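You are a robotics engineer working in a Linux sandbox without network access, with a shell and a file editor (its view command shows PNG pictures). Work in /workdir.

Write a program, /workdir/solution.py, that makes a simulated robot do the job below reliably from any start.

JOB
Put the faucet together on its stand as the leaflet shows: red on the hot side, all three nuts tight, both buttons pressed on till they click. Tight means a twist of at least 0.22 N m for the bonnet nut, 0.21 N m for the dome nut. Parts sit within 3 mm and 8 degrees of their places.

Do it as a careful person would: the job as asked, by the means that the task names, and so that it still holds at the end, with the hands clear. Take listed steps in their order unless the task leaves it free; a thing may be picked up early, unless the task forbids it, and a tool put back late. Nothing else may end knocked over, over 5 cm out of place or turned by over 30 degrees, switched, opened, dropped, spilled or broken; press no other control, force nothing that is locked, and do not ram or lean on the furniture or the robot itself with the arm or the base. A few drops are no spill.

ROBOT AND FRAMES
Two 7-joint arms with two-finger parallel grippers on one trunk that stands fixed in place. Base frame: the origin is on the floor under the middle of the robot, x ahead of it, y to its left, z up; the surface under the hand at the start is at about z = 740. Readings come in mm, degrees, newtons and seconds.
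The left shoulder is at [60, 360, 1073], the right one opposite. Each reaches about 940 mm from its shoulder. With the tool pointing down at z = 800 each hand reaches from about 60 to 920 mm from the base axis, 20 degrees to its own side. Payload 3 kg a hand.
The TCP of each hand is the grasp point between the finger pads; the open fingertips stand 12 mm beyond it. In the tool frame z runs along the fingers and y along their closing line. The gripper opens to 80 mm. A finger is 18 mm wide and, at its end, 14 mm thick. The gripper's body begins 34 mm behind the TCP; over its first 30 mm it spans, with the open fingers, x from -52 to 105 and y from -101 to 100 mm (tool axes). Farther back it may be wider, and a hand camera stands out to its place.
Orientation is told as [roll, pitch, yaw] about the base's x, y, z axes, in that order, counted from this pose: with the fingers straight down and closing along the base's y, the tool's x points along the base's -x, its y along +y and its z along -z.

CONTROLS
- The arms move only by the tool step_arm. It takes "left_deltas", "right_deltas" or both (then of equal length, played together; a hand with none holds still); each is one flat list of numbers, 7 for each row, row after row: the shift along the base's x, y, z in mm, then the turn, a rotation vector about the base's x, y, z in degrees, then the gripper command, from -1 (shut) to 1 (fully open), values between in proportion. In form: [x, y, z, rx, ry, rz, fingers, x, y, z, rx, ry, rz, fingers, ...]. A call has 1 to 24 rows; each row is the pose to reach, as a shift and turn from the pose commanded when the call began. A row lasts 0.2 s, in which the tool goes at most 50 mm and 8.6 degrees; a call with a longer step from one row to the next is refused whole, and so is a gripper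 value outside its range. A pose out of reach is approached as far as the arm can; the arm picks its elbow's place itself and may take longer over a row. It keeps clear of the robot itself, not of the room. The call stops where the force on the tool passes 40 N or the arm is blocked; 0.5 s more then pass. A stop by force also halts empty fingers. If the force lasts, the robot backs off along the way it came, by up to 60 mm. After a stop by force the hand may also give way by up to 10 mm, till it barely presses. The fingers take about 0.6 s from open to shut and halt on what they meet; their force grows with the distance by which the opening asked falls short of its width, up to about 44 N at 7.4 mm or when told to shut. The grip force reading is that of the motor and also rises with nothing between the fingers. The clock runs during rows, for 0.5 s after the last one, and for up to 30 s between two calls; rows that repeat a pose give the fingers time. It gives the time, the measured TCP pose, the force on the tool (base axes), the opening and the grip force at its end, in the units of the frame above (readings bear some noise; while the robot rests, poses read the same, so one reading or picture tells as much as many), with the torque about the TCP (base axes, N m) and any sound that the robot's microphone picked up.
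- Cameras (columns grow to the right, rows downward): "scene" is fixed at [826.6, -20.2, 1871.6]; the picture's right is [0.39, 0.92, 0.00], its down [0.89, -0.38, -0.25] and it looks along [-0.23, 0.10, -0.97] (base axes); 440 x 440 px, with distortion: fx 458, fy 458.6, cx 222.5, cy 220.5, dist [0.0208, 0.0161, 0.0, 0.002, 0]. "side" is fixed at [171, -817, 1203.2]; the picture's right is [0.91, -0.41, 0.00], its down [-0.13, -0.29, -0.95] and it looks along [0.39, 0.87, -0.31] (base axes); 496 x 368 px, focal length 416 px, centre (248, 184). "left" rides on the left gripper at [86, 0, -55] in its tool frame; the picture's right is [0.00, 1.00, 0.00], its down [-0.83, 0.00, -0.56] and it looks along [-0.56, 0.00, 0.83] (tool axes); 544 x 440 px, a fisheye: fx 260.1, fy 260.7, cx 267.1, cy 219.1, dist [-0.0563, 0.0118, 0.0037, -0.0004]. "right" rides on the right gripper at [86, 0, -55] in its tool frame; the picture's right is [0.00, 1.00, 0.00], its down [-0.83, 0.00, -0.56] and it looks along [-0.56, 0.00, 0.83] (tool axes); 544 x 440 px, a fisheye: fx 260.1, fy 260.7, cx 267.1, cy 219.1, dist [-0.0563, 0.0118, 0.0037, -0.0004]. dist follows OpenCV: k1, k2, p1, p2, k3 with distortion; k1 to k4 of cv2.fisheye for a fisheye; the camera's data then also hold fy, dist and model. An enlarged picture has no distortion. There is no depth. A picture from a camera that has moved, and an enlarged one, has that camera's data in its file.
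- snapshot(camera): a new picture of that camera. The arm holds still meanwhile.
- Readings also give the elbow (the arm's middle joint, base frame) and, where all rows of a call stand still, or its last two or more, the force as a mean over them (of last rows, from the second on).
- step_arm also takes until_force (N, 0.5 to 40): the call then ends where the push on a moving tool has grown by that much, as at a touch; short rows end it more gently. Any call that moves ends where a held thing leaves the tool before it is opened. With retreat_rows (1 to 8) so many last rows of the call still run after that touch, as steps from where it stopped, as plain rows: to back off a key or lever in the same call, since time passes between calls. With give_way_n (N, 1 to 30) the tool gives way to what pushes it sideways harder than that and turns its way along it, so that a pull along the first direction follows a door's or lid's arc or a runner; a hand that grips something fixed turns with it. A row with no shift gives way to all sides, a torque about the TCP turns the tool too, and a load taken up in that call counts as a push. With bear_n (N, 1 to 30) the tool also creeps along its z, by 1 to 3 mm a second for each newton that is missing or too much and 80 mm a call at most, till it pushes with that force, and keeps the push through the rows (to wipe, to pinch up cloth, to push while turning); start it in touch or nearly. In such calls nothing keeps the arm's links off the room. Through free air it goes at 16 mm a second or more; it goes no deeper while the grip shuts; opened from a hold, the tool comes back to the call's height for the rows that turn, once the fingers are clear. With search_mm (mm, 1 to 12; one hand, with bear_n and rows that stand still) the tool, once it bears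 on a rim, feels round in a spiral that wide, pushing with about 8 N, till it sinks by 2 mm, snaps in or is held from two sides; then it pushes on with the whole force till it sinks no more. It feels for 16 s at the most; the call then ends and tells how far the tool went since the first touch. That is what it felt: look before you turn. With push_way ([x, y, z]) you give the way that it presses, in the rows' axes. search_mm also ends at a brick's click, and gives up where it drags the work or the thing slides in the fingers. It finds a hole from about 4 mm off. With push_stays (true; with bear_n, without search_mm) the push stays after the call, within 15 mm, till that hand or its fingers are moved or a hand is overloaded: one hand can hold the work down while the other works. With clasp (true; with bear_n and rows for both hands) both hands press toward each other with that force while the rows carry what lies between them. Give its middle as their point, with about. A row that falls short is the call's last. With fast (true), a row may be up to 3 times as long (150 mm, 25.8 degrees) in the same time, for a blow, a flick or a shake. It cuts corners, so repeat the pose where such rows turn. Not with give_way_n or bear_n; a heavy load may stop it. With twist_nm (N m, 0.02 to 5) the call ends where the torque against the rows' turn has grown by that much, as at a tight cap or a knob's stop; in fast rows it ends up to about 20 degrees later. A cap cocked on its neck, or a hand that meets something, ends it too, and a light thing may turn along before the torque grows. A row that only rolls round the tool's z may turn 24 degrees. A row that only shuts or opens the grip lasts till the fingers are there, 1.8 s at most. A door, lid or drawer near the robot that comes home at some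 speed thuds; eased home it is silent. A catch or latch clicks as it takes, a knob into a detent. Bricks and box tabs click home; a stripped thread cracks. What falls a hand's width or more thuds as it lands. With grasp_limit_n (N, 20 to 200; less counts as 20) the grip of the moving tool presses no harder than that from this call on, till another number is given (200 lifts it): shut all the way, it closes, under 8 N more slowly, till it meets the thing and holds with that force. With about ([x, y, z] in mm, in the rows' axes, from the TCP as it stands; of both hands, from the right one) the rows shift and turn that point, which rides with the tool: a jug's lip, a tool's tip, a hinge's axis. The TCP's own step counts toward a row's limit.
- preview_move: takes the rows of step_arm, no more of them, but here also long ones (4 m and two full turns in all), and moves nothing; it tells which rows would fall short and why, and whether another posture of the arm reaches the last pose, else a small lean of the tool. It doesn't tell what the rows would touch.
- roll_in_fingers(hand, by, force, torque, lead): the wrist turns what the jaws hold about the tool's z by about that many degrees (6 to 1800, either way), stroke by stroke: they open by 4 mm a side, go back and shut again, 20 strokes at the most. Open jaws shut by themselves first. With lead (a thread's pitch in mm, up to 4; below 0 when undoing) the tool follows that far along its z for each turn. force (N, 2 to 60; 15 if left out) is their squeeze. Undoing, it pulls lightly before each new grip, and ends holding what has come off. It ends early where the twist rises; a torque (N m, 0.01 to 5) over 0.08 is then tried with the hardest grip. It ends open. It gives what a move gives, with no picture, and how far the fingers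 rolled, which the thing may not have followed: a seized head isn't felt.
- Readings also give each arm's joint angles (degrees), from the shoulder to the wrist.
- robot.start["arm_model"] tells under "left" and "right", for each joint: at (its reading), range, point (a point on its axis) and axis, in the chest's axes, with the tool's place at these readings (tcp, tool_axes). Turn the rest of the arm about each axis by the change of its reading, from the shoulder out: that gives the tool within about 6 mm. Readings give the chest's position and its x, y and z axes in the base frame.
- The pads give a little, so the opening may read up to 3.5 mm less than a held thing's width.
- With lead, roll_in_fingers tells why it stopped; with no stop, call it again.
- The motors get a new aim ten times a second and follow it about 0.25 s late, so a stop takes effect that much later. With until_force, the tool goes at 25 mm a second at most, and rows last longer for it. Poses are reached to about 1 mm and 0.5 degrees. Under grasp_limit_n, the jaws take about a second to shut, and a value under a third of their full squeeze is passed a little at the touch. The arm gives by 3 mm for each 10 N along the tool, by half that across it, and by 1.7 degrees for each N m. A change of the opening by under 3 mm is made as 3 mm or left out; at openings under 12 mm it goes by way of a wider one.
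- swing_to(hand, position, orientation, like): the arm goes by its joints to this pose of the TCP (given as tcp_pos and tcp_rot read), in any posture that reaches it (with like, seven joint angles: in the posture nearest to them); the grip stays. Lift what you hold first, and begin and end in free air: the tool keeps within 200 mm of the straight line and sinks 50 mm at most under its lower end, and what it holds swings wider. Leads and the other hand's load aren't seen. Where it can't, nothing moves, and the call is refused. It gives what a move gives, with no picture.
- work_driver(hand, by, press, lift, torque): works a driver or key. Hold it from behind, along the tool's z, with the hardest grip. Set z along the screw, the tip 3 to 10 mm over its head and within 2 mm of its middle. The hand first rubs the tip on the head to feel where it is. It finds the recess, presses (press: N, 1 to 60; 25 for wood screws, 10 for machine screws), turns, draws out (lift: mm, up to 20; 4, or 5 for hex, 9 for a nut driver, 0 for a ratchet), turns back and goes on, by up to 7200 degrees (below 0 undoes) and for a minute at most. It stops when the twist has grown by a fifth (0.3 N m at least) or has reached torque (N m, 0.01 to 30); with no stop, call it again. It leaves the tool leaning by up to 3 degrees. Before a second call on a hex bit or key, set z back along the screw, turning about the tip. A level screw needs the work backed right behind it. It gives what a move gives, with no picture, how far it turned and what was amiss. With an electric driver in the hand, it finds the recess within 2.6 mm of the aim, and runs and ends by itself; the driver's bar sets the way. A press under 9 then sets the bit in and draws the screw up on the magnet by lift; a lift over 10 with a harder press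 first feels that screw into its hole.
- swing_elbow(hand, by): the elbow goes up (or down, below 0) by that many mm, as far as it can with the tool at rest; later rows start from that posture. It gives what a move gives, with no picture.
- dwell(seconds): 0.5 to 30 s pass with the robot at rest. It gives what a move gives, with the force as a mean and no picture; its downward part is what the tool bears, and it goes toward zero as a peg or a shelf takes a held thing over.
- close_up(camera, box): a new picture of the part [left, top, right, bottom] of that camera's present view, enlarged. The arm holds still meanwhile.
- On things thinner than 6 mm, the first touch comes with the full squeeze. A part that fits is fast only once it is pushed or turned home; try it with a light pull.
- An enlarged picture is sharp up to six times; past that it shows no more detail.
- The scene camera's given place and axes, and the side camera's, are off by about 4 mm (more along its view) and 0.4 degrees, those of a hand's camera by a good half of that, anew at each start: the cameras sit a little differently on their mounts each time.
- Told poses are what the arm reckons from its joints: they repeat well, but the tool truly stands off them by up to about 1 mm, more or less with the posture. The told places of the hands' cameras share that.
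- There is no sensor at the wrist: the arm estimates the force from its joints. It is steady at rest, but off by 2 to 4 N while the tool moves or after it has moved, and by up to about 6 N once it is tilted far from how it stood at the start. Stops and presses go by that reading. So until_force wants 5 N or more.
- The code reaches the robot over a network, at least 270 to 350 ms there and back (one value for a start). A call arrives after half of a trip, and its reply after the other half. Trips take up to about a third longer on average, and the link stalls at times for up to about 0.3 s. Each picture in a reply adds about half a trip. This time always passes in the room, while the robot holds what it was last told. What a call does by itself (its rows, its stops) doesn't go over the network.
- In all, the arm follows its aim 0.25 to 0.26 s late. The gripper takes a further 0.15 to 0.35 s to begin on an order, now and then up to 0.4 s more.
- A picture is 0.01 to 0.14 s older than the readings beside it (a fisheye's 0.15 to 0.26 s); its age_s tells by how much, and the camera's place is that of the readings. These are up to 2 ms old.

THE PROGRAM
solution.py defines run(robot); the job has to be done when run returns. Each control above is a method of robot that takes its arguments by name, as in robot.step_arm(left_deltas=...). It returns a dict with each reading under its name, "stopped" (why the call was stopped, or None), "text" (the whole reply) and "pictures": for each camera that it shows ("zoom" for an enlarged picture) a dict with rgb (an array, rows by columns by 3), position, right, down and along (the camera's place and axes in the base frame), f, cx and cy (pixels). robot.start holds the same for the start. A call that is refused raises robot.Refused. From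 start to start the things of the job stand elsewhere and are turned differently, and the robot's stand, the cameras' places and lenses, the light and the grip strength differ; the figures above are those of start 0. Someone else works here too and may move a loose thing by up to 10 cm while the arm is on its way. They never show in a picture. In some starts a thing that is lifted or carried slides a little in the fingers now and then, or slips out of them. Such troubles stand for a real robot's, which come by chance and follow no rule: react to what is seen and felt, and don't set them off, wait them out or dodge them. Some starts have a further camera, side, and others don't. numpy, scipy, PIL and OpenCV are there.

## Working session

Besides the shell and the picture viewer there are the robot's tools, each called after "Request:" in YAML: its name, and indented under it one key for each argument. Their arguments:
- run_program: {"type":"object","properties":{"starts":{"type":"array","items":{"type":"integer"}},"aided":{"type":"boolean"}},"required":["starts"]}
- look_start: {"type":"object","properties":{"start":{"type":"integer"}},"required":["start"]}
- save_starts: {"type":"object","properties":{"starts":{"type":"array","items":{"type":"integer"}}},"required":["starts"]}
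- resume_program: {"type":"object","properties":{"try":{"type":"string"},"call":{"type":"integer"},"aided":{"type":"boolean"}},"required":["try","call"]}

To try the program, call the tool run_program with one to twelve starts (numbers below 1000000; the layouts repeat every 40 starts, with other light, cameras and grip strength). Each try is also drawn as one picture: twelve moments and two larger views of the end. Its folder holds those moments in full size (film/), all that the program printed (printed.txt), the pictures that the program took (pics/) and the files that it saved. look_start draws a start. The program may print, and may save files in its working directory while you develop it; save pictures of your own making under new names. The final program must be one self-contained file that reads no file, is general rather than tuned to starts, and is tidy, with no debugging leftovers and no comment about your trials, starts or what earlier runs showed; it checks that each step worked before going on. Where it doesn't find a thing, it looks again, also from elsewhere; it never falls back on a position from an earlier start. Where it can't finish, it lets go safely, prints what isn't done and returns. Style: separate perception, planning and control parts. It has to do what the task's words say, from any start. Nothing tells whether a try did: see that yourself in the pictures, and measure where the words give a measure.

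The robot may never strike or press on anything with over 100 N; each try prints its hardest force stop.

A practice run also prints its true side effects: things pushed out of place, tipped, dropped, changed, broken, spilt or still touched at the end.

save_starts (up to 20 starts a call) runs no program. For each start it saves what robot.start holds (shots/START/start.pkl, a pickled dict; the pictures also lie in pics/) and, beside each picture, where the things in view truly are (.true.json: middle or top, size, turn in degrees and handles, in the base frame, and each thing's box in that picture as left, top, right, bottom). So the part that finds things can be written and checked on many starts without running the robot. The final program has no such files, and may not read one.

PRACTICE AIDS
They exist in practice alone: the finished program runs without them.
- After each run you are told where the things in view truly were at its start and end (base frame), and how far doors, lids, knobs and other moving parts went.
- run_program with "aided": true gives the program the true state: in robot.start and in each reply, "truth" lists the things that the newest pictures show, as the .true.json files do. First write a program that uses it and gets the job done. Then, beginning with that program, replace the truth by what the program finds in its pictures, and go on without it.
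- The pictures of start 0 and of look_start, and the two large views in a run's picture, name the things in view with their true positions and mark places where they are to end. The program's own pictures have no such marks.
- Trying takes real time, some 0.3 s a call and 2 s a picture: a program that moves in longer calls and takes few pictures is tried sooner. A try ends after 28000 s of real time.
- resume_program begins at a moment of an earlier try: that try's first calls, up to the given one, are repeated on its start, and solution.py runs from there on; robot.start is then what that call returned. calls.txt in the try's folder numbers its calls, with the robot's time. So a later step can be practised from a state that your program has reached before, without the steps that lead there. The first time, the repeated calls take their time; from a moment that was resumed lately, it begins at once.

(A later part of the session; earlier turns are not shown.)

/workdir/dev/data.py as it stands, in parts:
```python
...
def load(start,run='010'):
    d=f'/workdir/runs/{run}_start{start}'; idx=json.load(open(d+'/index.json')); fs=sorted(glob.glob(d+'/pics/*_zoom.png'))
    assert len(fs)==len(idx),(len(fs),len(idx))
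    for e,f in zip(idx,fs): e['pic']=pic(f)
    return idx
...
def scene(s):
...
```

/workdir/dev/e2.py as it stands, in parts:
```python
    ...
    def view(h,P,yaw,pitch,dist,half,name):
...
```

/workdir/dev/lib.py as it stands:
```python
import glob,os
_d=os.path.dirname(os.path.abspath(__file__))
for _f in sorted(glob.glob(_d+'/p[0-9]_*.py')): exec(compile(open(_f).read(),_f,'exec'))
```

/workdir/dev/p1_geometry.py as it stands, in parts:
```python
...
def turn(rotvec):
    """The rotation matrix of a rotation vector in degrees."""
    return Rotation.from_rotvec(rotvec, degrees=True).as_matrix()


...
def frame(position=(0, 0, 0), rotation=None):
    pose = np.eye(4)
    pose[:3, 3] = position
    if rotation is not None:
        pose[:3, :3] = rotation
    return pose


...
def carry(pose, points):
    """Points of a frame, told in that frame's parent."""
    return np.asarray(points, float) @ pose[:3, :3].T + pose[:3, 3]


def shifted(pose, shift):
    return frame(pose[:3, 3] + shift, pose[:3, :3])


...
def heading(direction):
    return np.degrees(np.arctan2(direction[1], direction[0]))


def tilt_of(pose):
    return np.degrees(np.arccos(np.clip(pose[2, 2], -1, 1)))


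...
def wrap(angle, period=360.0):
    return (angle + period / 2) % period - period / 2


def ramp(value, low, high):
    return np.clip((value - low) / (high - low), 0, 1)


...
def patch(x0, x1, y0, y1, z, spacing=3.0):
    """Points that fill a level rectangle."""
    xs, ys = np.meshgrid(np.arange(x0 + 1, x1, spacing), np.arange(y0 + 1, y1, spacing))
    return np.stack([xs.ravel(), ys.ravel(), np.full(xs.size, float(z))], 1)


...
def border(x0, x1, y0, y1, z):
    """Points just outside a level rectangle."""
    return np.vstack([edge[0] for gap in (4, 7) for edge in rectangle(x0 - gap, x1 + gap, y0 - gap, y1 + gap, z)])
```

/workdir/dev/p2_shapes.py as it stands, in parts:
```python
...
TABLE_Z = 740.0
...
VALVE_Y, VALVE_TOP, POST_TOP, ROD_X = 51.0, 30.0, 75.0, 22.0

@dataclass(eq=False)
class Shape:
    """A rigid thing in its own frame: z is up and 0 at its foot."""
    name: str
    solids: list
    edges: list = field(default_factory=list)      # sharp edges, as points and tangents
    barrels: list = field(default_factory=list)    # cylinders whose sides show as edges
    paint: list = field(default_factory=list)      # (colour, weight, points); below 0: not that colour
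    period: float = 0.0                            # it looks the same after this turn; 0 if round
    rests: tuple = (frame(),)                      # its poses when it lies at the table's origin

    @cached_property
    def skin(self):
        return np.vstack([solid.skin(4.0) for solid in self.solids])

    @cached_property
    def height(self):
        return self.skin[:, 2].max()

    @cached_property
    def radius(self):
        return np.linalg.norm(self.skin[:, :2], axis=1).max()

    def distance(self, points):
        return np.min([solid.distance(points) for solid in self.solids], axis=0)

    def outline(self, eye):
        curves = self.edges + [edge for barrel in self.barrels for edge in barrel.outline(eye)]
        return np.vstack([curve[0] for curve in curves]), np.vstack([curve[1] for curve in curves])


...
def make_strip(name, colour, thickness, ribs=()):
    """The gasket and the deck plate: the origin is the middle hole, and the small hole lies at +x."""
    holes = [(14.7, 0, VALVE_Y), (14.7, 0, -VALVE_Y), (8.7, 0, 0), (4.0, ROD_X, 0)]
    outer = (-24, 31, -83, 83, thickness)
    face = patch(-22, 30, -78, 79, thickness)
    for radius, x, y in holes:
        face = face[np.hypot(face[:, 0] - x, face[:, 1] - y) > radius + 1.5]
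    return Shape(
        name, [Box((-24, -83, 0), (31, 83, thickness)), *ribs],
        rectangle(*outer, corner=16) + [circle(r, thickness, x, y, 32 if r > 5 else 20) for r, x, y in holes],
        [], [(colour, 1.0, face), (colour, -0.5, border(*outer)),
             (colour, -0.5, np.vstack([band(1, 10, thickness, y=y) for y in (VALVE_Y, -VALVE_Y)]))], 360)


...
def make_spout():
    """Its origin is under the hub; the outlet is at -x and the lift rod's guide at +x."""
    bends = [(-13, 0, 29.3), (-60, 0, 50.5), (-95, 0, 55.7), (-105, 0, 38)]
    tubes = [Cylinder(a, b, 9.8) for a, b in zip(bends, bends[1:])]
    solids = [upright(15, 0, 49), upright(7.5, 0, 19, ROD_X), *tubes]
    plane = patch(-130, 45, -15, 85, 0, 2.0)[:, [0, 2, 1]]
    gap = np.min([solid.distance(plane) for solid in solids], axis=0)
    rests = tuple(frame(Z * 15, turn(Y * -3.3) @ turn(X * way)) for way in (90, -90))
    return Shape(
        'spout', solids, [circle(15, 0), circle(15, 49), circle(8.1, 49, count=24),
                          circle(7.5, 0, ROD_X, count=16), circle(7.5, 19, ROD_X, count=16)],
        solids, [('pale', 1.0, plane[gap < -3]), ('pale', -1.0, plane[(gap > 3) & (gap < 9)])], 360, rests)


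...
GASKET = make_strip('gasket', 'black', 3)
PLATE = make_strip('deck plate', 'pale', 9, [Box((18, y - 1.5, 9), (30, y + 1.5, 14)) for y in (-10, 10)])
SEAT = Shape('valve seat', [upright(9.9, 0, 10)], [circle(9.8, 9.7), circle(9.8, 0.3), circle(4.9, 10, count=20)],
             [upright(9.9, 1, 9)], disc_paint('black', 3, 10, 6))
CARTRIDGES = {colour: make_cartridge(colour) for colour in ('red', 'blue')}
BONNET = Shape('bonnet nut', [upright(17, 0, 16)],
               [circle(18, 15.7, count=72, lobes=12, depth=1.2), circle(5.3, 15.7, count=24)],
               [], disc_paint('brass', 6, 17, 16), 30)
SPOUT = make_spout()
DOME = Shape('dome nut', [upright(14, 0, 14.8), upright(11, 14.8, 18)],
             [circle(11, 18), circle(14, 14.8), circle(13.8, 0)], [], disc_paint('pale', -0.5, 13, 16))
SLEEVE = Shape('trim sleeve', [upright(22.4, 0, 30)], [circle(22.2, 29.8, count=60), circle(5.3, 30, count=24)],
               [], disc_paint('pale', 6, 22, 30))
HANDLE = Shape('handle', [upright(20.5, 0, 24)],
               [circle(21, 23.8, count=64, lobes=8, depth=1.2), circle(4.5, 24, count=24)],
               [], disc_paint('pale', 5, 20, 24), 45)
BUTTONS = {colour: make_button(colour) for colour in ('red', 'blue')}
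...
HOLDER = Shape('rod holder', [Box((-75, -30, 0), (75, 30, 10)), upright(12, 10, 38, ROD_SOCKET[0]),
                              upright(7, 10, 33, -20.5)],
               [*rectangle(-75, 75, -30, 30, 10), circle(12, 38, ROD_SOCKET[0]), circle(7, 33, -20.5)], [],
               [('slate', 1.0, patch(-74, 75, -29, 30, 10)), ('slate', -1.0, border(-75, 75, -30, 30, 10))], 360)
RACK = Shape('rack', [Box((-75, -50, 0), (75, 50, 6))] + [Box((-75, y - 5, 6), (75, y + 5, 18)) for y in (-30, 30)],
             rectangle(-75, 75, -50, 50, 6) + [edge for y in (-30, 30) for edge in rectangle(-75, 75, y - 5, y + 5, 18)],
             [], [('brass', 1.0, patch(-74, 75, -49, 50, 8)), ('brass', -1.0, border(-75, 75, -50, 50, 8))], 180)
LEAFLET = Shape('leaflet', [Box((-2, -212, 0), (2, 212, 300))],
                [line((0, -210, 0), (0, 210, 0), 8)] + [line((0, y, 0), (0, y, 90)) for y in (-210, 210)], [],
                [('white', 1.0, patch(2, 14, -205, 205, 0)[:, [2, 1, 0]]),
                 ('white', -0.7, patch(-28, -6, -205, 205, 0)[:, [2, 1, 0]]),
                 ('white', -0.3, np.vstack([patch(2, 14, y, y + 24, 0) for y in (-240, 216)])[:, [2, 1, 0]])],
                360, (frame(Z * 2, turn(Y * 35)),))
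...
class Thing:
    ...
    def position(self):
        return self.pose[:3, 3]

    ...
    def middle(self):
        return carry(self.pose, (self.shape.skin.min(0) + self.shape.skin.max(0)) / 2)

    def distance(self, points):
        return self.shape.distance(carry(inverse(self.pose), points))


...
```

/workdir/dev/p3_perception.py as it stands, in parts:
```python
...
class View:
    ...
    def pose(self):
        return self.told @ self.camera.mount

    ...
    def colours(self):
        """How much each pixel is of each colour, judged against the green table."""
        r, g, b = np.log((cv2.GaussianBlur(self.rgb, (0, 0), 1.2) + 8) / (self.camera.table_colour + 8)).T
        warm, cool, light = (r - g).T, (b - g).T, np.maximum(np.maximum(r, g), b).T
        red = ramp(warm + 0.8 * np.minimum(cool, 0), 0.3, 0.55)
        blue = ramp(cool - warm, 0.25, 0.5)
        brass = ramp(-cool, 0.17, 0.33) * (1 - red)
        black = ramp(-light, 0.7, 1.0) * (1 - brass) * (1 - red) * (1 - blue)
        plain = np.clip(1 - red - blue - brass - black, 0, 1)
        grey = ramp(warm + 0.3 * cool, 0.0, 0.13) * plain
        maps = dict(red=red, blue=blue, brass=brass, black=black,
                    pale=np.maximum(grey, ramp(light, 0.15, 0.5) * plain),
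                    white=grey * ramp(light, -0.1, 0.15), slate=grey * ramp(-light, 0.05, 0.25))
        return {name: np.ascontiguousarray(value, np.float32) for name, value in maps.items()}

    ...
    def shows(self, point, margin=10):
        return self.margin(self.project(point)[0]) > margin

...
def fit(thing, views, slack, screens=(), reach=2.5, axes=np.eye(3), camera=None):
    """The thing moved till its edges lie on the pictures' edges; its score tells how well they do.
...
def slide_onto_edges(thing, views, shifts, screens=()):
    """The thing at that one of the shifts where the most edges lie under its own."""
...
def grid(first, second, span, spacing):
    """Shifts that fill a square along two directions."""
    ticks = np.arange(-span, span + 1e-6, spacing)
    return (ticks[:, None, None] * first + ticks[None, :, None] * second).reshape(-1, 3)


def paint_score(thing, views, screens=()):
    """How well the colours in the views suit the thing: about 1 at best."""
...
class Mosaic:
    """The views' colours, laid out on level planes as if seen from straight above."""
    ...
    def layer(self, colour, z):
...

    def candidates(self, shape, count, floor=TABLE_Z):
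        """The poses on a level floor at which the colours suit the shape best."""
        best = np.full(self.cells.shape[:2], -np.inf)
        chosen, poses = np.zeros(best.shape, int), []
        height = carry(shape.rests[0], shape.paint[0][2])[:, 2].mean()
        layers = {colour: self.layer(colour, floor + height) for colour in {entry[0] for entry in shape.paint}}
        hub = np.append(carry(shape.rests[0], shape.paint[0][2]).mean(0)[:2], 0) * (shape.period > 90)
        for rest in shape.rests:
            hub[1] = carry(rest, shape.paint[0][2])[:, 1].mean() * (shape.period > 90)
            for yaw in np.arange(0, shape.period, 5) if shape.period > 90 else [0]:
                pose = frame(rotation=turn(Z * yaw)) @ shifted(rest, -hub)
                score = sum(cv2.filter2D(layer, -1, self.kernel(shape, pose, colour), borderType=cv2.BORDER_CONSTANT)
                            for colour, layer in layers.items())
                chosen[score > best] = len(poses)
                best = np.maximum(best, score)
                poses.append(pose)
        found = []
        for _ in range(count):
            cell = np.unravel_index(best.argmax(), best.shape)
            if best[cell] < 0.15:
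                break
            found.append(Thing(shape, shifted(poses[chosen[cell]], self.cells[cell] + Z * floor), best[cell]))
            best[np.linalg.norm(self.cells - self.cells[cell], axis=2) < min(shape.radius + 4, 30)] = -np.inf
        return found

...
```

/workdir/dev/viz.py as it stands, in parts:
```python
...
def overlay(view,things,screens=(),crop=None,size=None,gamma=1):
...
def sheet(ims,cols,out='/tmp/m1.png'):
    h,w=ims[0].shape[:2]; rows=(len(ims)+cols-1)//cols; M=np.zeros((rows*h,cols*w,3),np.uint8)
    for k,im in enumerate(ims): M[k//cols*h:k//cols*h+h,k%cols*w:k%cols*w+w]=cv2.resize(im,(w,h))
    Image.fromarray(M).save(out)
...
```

```bash
cd /workdir/dev; python - <<'E'
s=open('p2_shapes.py').read()
s=s.replace("""    rests: tuple = (frame(),)                      # its poses when it lies at the table's origin
""","""    rests: tuple = (frame(),)                      # its poses when it lies at the table's origin
    leans: bool = False                            # it is long enough to lie half on something else
""")
s=s.replace("for y in (VALVE_Y, -VALVE_Y)]))], 360)","for y in (VALVE_Y, -VALVE_Y)]))],\n        360, leans=True)")
s=s.replace("plane[(gap > 3) & (gap < 9)])], 360, rests)","plane[(gap > 3) & (gap < 9)])], 360, rests, True)")
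s=s.replace("""

@dataclass(eq=False)
class Thing:""","""
LOOSE_PARTS = {GASKET: 1, PLATE: 1, SEAT: 2, CARTRIDGES['red']: 1, CARTRIDGES['blue']: 1, BONNET: 2, SPOUT: 1,
               DOME: 1, SLEEVE: 2, HANDLE: 2, BUTTONS['red']: 1, BUTTONS['blue']: 1}


@dataclass(eq=False)
class Thing:""")
open('p2_shapes.py','w').write(s)
s=open('p3_perception.py').read()
s=s.rstrip()+'''


def facing(views, thing, count=3):
    """Those of the views that show a thing best."""
    shown = [view for view in views if view.shows(thing.middle)]
    return sorted(shown, key=lambda view: np.linalg.norm(view.eye - thing.middle))[:count]


def about_middle(thing, rotation):
    middle = thing.middle
    return Thing(thing.shape, frame(middle) @ frame(rotation=rotation) @ frame(-middle) @ thing.pose)


def rested(thing):
    """A long thing raised or lowered till it touches the table."""
    return Thing(thing.shape, shifted(thing.pose, Z * (TABLE_Z - thing.skin[:, 2].min())))


def variants(guess):
    """The turns and leans that the colours alone can't tell from a guess."""
    shape = guess.shape
    if shape.period <= 90:
        return [about_middle(guess, turn(Z * shape.period * k / 3)) for k in range(3 if shape.period else 1)]
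    yaws = (0, -3, 3) if shape is SPOUT or shape.period < 360 else (0, -3, 3, 180, 177, 183)
    things = [about_middle(guess, turn(Z * yaw)) for yaw in yaws]
    if shape is PLATE:
        leans = [X * a for a in (-8, 8)] + [Y * a for a in (-20, -10, 10, 20)]
        things += [rested(about_middle(thing, turn(thing.pose[:3, :3] @ lean))) for thing in things for lean in leans]
    return things


def refit(thing, views, screens=(), reach=2.5):
    """A lying thing fitted to the views; its score is the product of its edges' and its colours'."""
    shape = thing.shape
    lean = 5 if shape.leans else 0
    thing = fit(thing, views, [4, 4, 0.6 * lean, lean, lean, 6 if shape.period else 0], screens, reach)
    if shape.paint:
        thing.score *= ramp(paint_score(thing, views, screens), 0.0, 0.45)
    return thing


def settle(guesses, views, screens=(), spread=6):
    """The best fit that lies near one of the guesses."""
    slid = [slide_onto_edges(guess, views, grid(X, Y, spread, 1.2), screens) for guess in guesses]
    slid.sort(key=lambda thing: -thing.score)
    return max((refit(thing, views, screens) for thing in slid[:4]), key=lambda thing: thing.score)


def overlap(a, b):
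    return np.mean(b.distance(a.skin) < -1) > 0.08 or np.mean(a.distance(b.skin) < -1) > 0.08


def recognise(wanted, mosaic, known, least=0.3, floor=TABLE_Z):
    """The wanted shapes (with their numbers) as far as the mosaic's views show them clear of known things."""
    fits = []
    for shape, number in wanted.items():
        for guess in mosaic.candidates(shape, number + 3, known, floor):
            views = facing(mosaic.views, guess)
            if views:
                fits.append(settle(variants(guess), views, known))
    found = []
    for thing in sorted(fits, key=lambda thing: -thing.score):
        if thing.score > least and sum(other.shape is thing.shape for other in found) < wanted[thing.shape] \\
                and not any(overlap(thing, other) for other in [*known, *found]):
            found.append(thing)
    return found
'''
s=s.replace('''    def candidates(self, shape, count, floor=TABLE_Z):
        """The poses on a level floor at which the colours suit the shape best."""''','''    def candidates(self, shape, count, known=(), floor=TABLE_Z):
        """The poses on a level floor, clear of known things, at which the colours suit the shape best."""''')
s=s.replace('''        found = []
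        for _ in range(count):
            cell''','''        for thing in known:
            skin = thing.skin[thing.skin[:, 2] > floor + 1]
            cells = np.rint((skin[:, :2] - self.low) / self.spacing).astype(int)
            cells = cells[np.all((cells >= 0) & (cells < best.shape), 1)]
            taken = np.zeros(best.shape, np.uint8)
            taken[tuple(cells.T)] = 1
            best[cv2.morphologyEx(taken, cv2.MORPH_CLOSE, np.ones((3, 3), np.uint8)) > 0] -= 0.5
        found = []
        for _ in range(count):
            cell''')
open('p3_perception.py','w').write(s)
E
cat > t10.py <<'E'
from viz import *
import data,sys,time
np.set_printoptions(precision=1,suppress=True,linewidth=200)
NM={'deck gasket':'gasket','faucet spout':'spout','faucet handle':'handle','red index button':'red button','blue index button':'blue button'}
for s in map(int,sys.argv[1:]):
    idx,T,st=data.scene(s); V=[e['view'] for e in idx if e['tag']=='survey']; t0=time.time()
    M=Mosaic(V,(260,-700),(1020,680),2.5); known=[st]
    known+=recognise({LEAFLET:1},M,known,0.1)
    known+=recognise({GASKET:1},M,known,floor=758)
    known+=recognise({RACK:1,HOLDER:1},M,known,0.2)
    known+=recognise({k:v for k,v in LOOSE_PARTS.items() if k is not GASKET},M,known,0.15)
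    out=[]
    for th in known[1:]:
        c=[t for t in T if NM.get(t['name'],t['name'])==th.shape.name]
        if c:
            t=min(c,key=lambda t:np.linalg.norm(th.middle-t['centre'])); d=np.linalg.norm(th.middle-t['centre'])
            ex=''
            if th.shape in(GASKET,PLATE): ex=' yaw%.0f tilt%.0f/%d'%(wrap(heading(th.pose[:,0])-90-t['yaw']),tilt_of(th.pose),t['tilt'])
            out.append('%s %.2f d%.0f%s'%(th.shape.name,th.score,d,ex)+('!!!' if d>7 else ''))
        else: out.append('%s %.2f %s %.0f'%(th.shape.name,th.score,th.position[:2].round(),heading(th.pose[:,0])))
    print(s,len(known),'t%.0f'%(time.time()-t0),'; '.join(out))
    sheet([overlay(v,known,size=500) for v in V],4,f'/tmp/s{s}.png')
E
python t10.py 4 5 9 11 > /tmp/a.txt & python t10.py 14 16 17 18 19 > /tmp/b.txt; wait; cat /tmp/a.txt /tmp/b.txt
```

```text
4 19 t23 gasket 0.78 d1 yaw-0 tilt0/0; rack 0.86 [749. 238.] 168; rod holder 0.63 [ 636. -242.] -15; handle 0.84 d1; trim sleeve 0.82 d2; bonnet nut 0.81 d1; deck plate 0.80 d1 yaw0 tilt7/8; trim sleeve 0.79 d1; blue button 0.79 d1; handle 0.75 d1; red cartridge 0.75 d1; bonnet nut 0.72 d0; blue cartridge 0.70 d1; valve seat 0.69 d0; dome nut 0.66 [ 426. -283.] 0; red button 0.59 d2; valve seat 0.59 d0; spout 0.58 d3
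5 19 t22 gasket 0.75 d2 yaw-0 tilt1/0; rack 0.69 [717. 263.] -2; rod holder 0.66 [ 759. -219.] 9; handle 0.90 d1; red button 0.89 d1; handle 0.84 d1; bonnet nut 0.81 d1; blue cartridge 0.81 d1; valve seat 0.76 d0; trim sleeve 0.76 d1; valve seat 0.74 d1; trim sleeve 0.74 d1; deck plate 0.73 d4 yaw0 tilt7/6; red cartridge 0.67 d2; blue button 0.67 d1; dome nut 0.61 [462. 154.] -0; spout 0.59 d2; bonnet nut 0.54 d1
9 19 t24 gasket 0.72 d0 yaw0 tilt0/0; rack 0.87 [657. 188.] 2; rod holder 0.55 [ 652. -341.] 19; blue button 0.83 d1; deck plate 0.76 d0 yaw-0 tilt5/6; bonnet nut 0.75 d1; red button 0.74 d1; bonnet nut 0.73 d1; handle 0.70 d1; handle 0.67 d0; blue cartridge 0.64 d1; red cartridge 0.63 d1; valve seat 0.62 d0; trim sleeve 0.62 d1; trim sleeve 0.62 d1; valve seat 0.55 d1; dome nut 0.52 [ 525. -261.] -0; spout 0.51 d3
11 19 t20 gasket 0.71 d2 yaw0 tilt0/0; rack 0.59 [770. 282.] 5; rod holder 0.51 [ 774. -105.] 30; bonnet nut 0.88 d1; blue button 0.81 d1; handle 0.79 d0; handle 0.74 d0; deck plate 0.73 d2 yaw-2 tilt16/16; red button 0.71 d1; red cartridge 0.68 d1; bonnet nut 0.64 d0; blue cartridge 0.62 d1; trim sleeve 0.61 d1; trim sleeve 0.59 d0; valve seat 0.58 d1; spout 0.55 d3; dome nut 0.52 [ 561. -364.] -0; valve seat 0.45 d1
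14 19 t19 gasket 0.73 d2 yaw-0 tilt3/0; rack 0.79 [746. 393.] 16; rod holder 0.33 [ 736. -674.] -0; deck plate 0.84 d1 yaw-0 tilt20/21; bonnet nut 0.82 d1; handle 0.82 d2; bonnet nut 0.80 d2; handle 0.80 d1; blue cartridge 0.76 d2; valve seat 0.73 d1; blue button 0.71 d3; red button 0.68 d3; trim sleeve 0.66 d2; red cartridge 0.64 d1; trim sleeve 0.64 d1; valve seat 0.60 d2; dome nut 0.59 [574. 289.] -0; spout 0.46 d4
16 19 t19 gasket 0.64 d1 yaw-0 tilt1/0; rack 0.80 [720. 334.] 3; rod holder 0.53 [ 832. -150.] -16; blue button 0.80 d3; handle 0.71 d2; blue cartridge 0.65 d2; deck plate 0.64 d2 yaw-0 tilt0/0; handle 0.63 d1; bonnet nut 0.63 d1; red cartridge 0.61 d2; bonnet nut 0.59 d1; spout 0.54 d1; trim sleeve 0.53 d1; red button 0.50 d1; trim sleeve 0.46 d3; valve seat 0.43 d1; dome nut 0.41 [575. -29.] 0; valve seat 0.40 d3
17 19 t18 gasket 0.76 d1 yaw-0 tilt2/0; rack 0.76 [757. 395.] 24; rod holder 0.34 [ 737. -676.] -0; handle 0.90 d3; red button 0.86 d4; blue cartridge 0.85 d2; deck plate 0.83 d2 yaw-0 tilt7/7; valve seat 0.77 d1; bonnet nut 0.76 d1; trim sleeve 0.75 d2; trim sleeve 0.69 d1; red cartridge 0.68 d1; blue button 0.65 d2; dome nut 0.60 [ 748. -295.] -0; handle 0.59 d1; bonnet nut 0.57 d1; valve seat 0.56 d1; spout 0.54 d5
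18 19 t22 gasket 0.77 d1 yaw-0 tilt0/0; rack 0.71 [731. 298.] 168; rod holder 0.59 [ 747. -186.] -2; handle 0.93 d1; handle 0.90 d1; trim sleeve 0.82 d1; blue cartridge 0.80 d1; blue button 0.79 d1; red button 0.76 d1; deck plate 0.73 d1 yaw0 tilt2/0; valve seat 0.73 d1; trim sleeve 0.72 d1; valve seat 0.72 d0; bonnet nut 0.71 d1; bonnet nut 0.69 d1; dome nut 0.67 [ 902. -235.] -0; red cartridge 0.62 d1; spout 0.51 d8!!!
19 19 t17 gasket 0.76 d0 yaw0 tilt0/0; rack 0.79 [691. 378.] 5; rod holder 0.33 [ 737. -670.] -0; red cartridge 0.88 d1; deck plate 0.87 d2 yaw0 tilt0/0; blue cartridge 0.85 d1; bonnet nut 0.84 d2; bonnet nut 0.77 d1; valve seat 0.77 d1; valve seat 0.63 d1; handle 0.62 d1; handle 0.59 d3; red button 0.58 d3; spout 0.55 d6; blue button 0.54 d2; trim sleeve 0.54 d2; trim sleeve 0.46 d2; dome nut 0.44 [ 630. -237.] 0
```

View /tmp/s14.png

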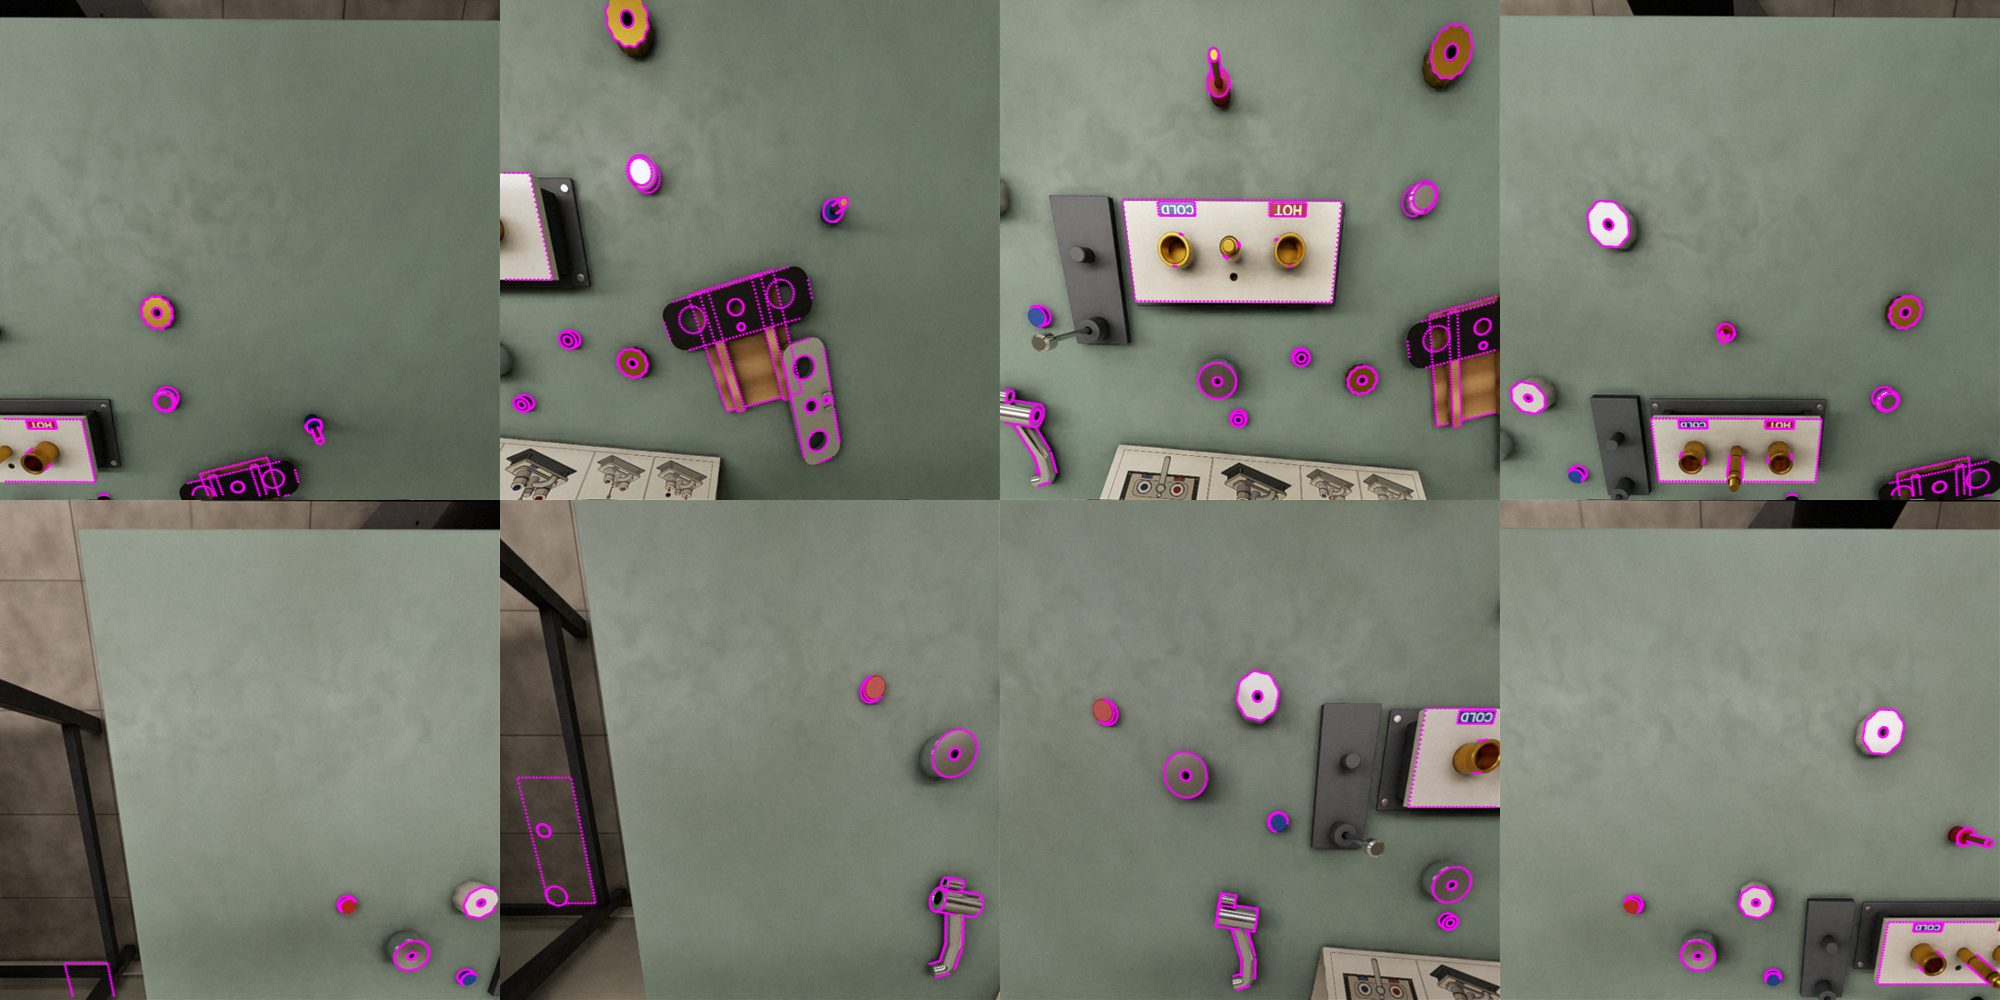

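```bash
cd /workdir/dev; python - <<'E'
s=open('p2_shapes.py').read()
s=s.replace("[('slate', 1.0, patch(-74, 75, -29, 30, 10)), ('slate', -1.0, border(-75, 75, -30, 30, 10))], 360)",
"[('dark', 1.0, patch(-74, 75, -29, 30, 10)), ('dark', -1.0, border(-75, 75, -30, 30, 10))], 360)")
s=s.replace("""    @cached_property
    def height(self):""","""    @cached_property
    def middle(self):
        \"\"\"The middle of its main colour, else of its body.\"\"\"
        points = self.paint[0][2] if self.paint else self.skin
        return (points.min(0) + points.max(0)) / 2

    @cached_property
    def height(self):""")
s=s.replace("return carry(self.pose, (self.shape.skin.min(0) + self.shape.skin.max(0)) / 2)","return carry(self.pose, self.shape.middle)")
open('p2_shapes.py','w').write(s)
s=open('p3_perception.py').read()
s=s.replace("slate=grey * ramp(-light, 0.05, 0.25))","dark=grey * ramp(-light, 0.05, 0.25) + black,\n                    green=plain - grey)")
s=s.replace('''        hub = np.append(carry(shape.rests[0], shape.paint[0][2]).mean(0)[:2], 0) * (shape.period > 90)
        for rest in shape.rests:
            hub[1] = carry(rest, shape.paint[0][2])[:, 1].mean() * (shape.period > 90)
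            for yaw in np.arange(0, shape.period, 5) if shape.period > 90 else [0]:
                pose = frame(rotation=turn(Z * yaw)) @ shifted(rest, -hub)''','''        for rest in shape.rests:
            for yaw in np.arange(0, shape.period, 5) if shape.period > 90 else [0]:
                pose = frame(rotation=turn(Z * yaw)) @ shifted(rest, -carry(rest, shape.middle) * (X + Y))''')
s=s.replace("        height = carry(shape.rests[0], shape.paint[0][2])[:, 2].mean()\n","        height = carry(shape.rests[0], shape.middle)[2]\n")
s=s.replace('''        for thing in known:
            skin =''','''        best[~self.table] = -np.inf
        for thing in known:
            skin =''')
s=s.replace('''    def candidates(self''','''    @cached_property
    def table(self):
        """The cells that lie over the table."""
        green = cv2.morphologyEx((self.layer('green', TABLE_Z) > 0.4).astype(np.uint8), cv2.MORPH_OPEN, np.ones((9, 9)))
        if not green.any():
            return green == 0
        return cv2.fillConvexPoly(green, cv2.convexHull(cv2.findNonZero(green)), 1) > 0

    def candidates(self''')
open('p3_perception.py','w').write(s)
E
sed -i 's/d=np.linalg.norm(th.middle-t\[.centre.\])$/d=np.linalg.norm((th.middle-t["centre"])[:2])/; s/out.append(.%s %.2f d%.0f%s.%(th.shape.name,th.score,d,ex)+(.!!!. if d>7 else ..))/(d>7 or th.score<.45) and out.append("%s %.2f d%.0f%s"%(th.shape.name,th.score,d,ex))/' t10.py
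python t10.py 4 5 9 11 > /tmp/a.txt & python t10.py 14 16 17 18 19 > /tmp/b.txt; wait; cat /tmp/a.txt /tmp/b.txt
```

```text
4 19 t21 rack 0.86 [749. 238.] 168; rod holder 0.63 [ 636. -242.] -15; dome nut 0.66 [ 426. -283.] 0
5 19 t20 rack 0.69 [717. 263.] -2; rod holder 0.66 [ 759. -219.] 9; dome nut 0.61 [462. 154.] -0
9 19 t23 rack 0.87 [657. 188.] 2; rod holder 0.55 [ 653. -341.] 19; dome nut 0.52 [ 525. -261.] -0
11 19 t21 rack 0.59 [770. 282.] 5; rod holder 0.51 [ 774. -105.] 30; dome nut 0.52 [ 561. -364.] -0
14 19 t18 rack 0.79 [746. 393.] 16; rod holder 0.69 [646. -60.] -1; dome nut 0.59 [574. 289.] -0
16 19 t19 rack 0.80 [720. 334.] 2; rod holder 0.53 [ 832. -150.] -16; valve seat 0.43 d1; dome nut 0.41 [575. -29.] 0; valve seat 0.40 d3
17 19 t20 rack 0.76 [757. 395.] 24; rod holder 0.56 [ 669. -145.] 14; dome nut 0.60 [ 748. -295.] -0
18 18 t22 rack 0.71 [731. 298.] 168; rod holder 0.60 [ 747. -186.] -2; dome nut 0.67 [ 902. -235.] -0
19 19 t22 rack 0.79 [691. 378.] 5; rod holder 0.68 [ 687. -118.] -0; dome nut 0.44 [ 630. -237.] 0
```

View /workdir/start0/pics/000_side.png

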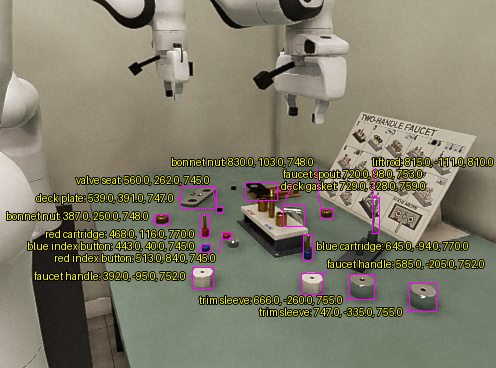

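```bash
cd /workdir/dev; cat > t11.py <<'E'
from viz import *
import data,sys,time
np.set_printoptions(precision=1,suppress=True,linewidth=200)
ims=[]
for s in (4,14,16):
    idx,T,st=data.scene(s); V=[e['view'] for e in idx if e['tag']=='survey']; t0=time.time()
    M=Mosaic(V,(260,-700),(1020,680),2.5); known=[st]
    C=M.candidates(LEAFLET,3,known); print([(round(c.score,2),c.position,heading(c.pose[:,0])) for c in C],st.position)
    ims+= [np.dstack([M.layer('white',748),M.layer('green',748),M.table*.5])*255]
sheet([i.astype(np.uint8) for i in ims],3)
E
python t11.py
```

```text
[(np.float64(0.76), array([898.2, -80. , 742. ]), np.float64(0.0)), (np.float64(0.68), array([ 895.7, -110. ,  742. ]), np.float64(0.0)), (np.float64(0.62), array([ 893.2, -140. ,  742. ]), np.float64(0.0))] [625.7 -50.1 790. ]
[(np.float64(0.96), array([880.7, 147.9, 742. ]), np.float64(-5.000000000000008)), (np.float64(0.78), array([878.2, 117.9, 742. ]), np.float64(-5.000000000000008)), (np.float64(0.76), array([883.2, 177.9, 742. ]), np.float64(-5.000000000000008))] [624.7  98.7 790. ]
[(np.float64(0.85), array([943.2,  35. , 742. ]), np.float64(0.0)), (np.float64(0.7), array([943.2,  65. , 742. ]), np.float64(0.0)), (np.float64(0.67), array([943.2,   5. , 742. ]), np.float64(0.0))] [677.3  48.8 790. ]
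```

View /tmp/m1.png

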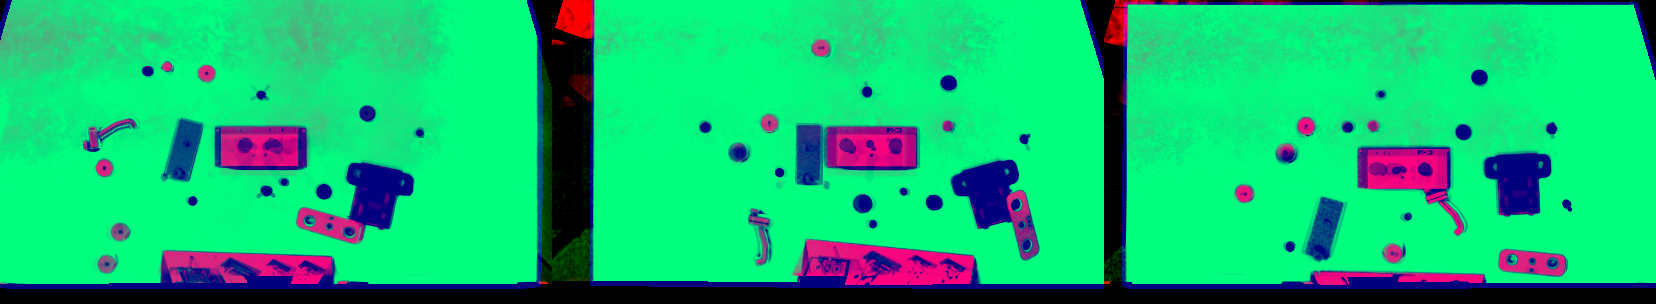

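```bash
cd /workdir/dev; python - <<'E'
s=open('p2_shapes.py').read()
s=s.replace("[Box((-2, -212, 0), (2, 212, 300))]","[Box((0, -210, 0), (4, 210, 300))]")
open('p2_shapes.py','w').write(s)
s=open('p3_perception.py').read()
s=s.replace('''        things += [rested(about_middle(thing, turn(thing.pose[:3, :3] @ lean))) for thing in things for lean in leans]
''','''        things += [rested(about_middle(thing, turn(thing.pose[:3, :3] @ lean))) for thing in things for lean in leans]
    if shape is SPOUT:
        things += [rested(about_middle(thing, turn(np.cross(thing.pose[:3, 0], Z) * a)))
                   for thing in things for a in (-9, 9)]
''')
s=s.replace("    return np.mean(b.distance(a.skin) < -1) > 0.08 or np.mean(a.distance(b.skin) < -1) > 0.08","    return max(np.mean(b.distance(a.skin) < -1), np.mean(a.distance(b.skin) < -1)) > 0.15")
open('p3_perception.py','w').write(s)
import pickle,numpy as np
st=pickle.load(open('/workdir/shots/0/start.pkl','rb'))
for h in('left','right'):
    m=st['arm_model'][h]; print(h,{k:v for k,v in m.items()})
print({k:v for k,v in st['pictures']['left'].items() if k!='rgb'}); print(list(st))
E
head -12 ../runs/009_start0/calls.txt | cut -c1-200; grep -h -i preview -A3 ../runs/*/printed.txt | head -10 | cut -c1-400; cat e4.py | head -30
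python t10.py 4 18 > /tmp/a.txt & python t10.py 14 16 > /tmp/b.txt; wait; cat /tmp/a.txt /tmp/b.txt
```

```text
left {'at': [5.41, -28.2, 6.7, 144.71, 3.52, 63.48, 9.84], 'range': [[-164.0, 164.0], [-99.0, 99.0], [-164.0, 164.0], [6.0, 174.0], [-164.0, 164.0], [-33.0, 179.0], [-209.0, 119.0]], 'point': [[60.0, 360.0, 0.0], [60.0, 360.0, 0.0], [-88.7, 374.1, 278.5], [-17.7, 357.7, 317.2], [356.2, 288.4, 218.7], [356.2, 288.4, 218.7], [442.7, 273.6, 111.6]], 'axis': [[0.0, 0.0, -1.0], [0.0943, 0.9955, 0.0], [0.4705, -0.0445, -0.8813], [0.1959, 0.9791, 0.0551], [-0.8811, 0.1511, 0.4481], [0.1691, 0.9856, 0.0002], [0.0017, -0.0005, 1.0]], 'slides': [False, False, False, False, False, False, False], 'tcp': [442.5, 273.6, 11.6], 'tool_axes': [[-1.0, -0.0019, 0.0017], [-0.0019, 1.0, 0.0005], [-0.0017, 0.0005, -1.0]]}
right {'at': [18.94, 8.66, 5.52, 106.35, -0.91, 65.05, 24.77], 'range': [[-164.0, 164.0], [-99.0, 99.0], [-164.0, 164.0], [6.0, 174.0], [-164.0, 164.0], [-33.0, 179.0], [-209.0, 119.0]], 'point': [[60.0, -360.0, 0.0], [60.0, -360.0, 0.0], [105.0, -344.6, 312.4], [179.2, -310.7, 300.0], [527.4, -151.4, 212.8], [527.4, -151.4, 212.8], [607.3, -114.5, 105.7]], 'axis': [[0.0, 0.0, 1.0], [-0.3247, 0.9458, 0.0], [0.1423, 0.0489, 0.9886], [-0.413, 0.9106, 0.0145], [0.8231, 0.3801, -0.4221], [-0.4192, 0.9079, 0.0001], [-0.0002, 0.0, -1.0]], 'slides': [False, False, False, False, False, False, False], 'tcp': [607.3, -114.5, 5.7], 'tool_axes': [[-1.0, -0.0003, 0.0002], [-0.0003, 1.0, 0.0], [-0.0002, 0.0, -1.0]]}
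{'position': array([ 357.1,  273.4, 1137.9]), 'right': array([-1.1e-03,  1.0e+00,  6.0e-04]), 'down': array([8.285e-01, 5.000e-04, 5.601e-01]), 'along': array([ 0.5601,  0.001 , -0.8285]), 'f': 260.1, 'cx': 267.1, 'cy': 219.1, 'fy': 260.7, 'dist': array([-0.0563,  0.0118,  0.0037, -0.0004]), 'model': 'fisheye', 'age_s': 0.224}
['stopped', 'text', 'clock', 'left_tcp_pos', 'left_tcp_rot', 'left_force', 'left_wrist_torque', 'left_opening', 'left_gripper_force', 'left_joint angles', 'left_elbow', 'right_tcp_pos', 'right_tcp_rot', 'right_force', 'right_wrist_torque', 'right_opening', 'right_gripper_force', 'right_joint angles', 'right_elbow', 'chest position', 'chest axes', 'pictures', 'arm_model']
1 2.4 s step_arm
2 3.4 s step_arm
3 6.5 s step_arm
4 8.2 s step_arm
5 9.4 s step_arm
6 11.5 s step_arm
7 13.2 s step_arm
8 15.1 s swing_to
9 16.4 s step_arm
10 16.8 s close_up
11 20.2 s step_arm
12 20.6 s close_up
def run(robot):
    b=Bot(robot); h='left'
    cmd=b.pos(h).copy(); Rc=b.R(h)
    def go(p,R=None,n=None,hold=0,tag='',**k):
        nonlocal cmd,Rc
        d=np.array(p,float)-cmd; rv=np.zeros(3) if R is None else Rot.from_matrix(R@Rc.T).as_rotvec(degrees=True)
        n=n or int(max(1,np.ceil(np.linalg.norm(d)/45),np.ceil(np.linalg.norm(rv)/8)))
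        rows=[]
        for i in list(range(1,n+1))+[n]*hold: rows+=list(d*i/n)+list(rv*i/n)+[1]
        r=b.call('step_arm',left_deltas=[float(x) for x in rows],**k)
        cmd=np.array(p,float); Rc=R if R is not None else Rc
        print(tag,d.round(1),'err',(b.pos(h)-cmd).round(1),Rot.from_matrix(b.R(h)@Rc.T).as_rotvec(degrees=True).round(1),r['left_force'],r['clock'],r['stopped'])
    def dw():
        r=b.call('dwell',seconds=1); print('   dwell err',(b.pos(h)-cmd).round(1),Rot.from_matrix(b.R(h)@Rc.T).as_rotvec(degrees=True).round(1),r['left_force'])
    b.move('right',[450,-400,1050],rpy2R([0,0,0]))
    R=rpy2R([0,0,90])
    go([625,50,1000],R);dw();dw()
    go([625,50,960]);dw()
    go([625,50,950],n=2);dw()
    go([625,50,940],n=2,hold=3);dw()
    go([625,50,930],n=5,until_force=8);dw()
    go([625,50,920],n=5,until_force=8);dw()
    go([625,50,915],n=5);
    go([625,50,910],n=5);
    go([625.5,50,910]);dw()
    go([626,50,910]);dw()
    go([626,50.5,910]);dw()
    go([626,51,910]);dw()
    go([625,50,910]);dw()
    go([625,50,950]);dw()
4 20 t25 leaflet 0.70 [899. -84.] -2; rack 0.86 [749. 238.] 168; rod holder 0.63 [ 636. -242.] -15; dome nut 0.66 [ 426. -283.] 0
18 20 t25 leaflet 0.72 [898.  47.] -1; rack 0.71 [731. 298.] 168; rod holder 0.60 [ 747. -186.] -2; dome nut 0.67 [ 902. -235.] -0
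14 20 t20 leaflet 0.73 [887. 171.] -6; rack 0.79 [746. 393.] 16; rod holder 0.69 [646. -60.] -1; dome nut 0.59 [574. 289.] -0
16 20 t21 leaflet 0.86 [948.  59.] -2; rack 0.80 [720. 334.] 2; rod holder 0.53 [ 832. -150.] -16; valve seat 0.43 d1; dome nut 0.41 [575. -29.] 0; valve seat 0.40 d3
```

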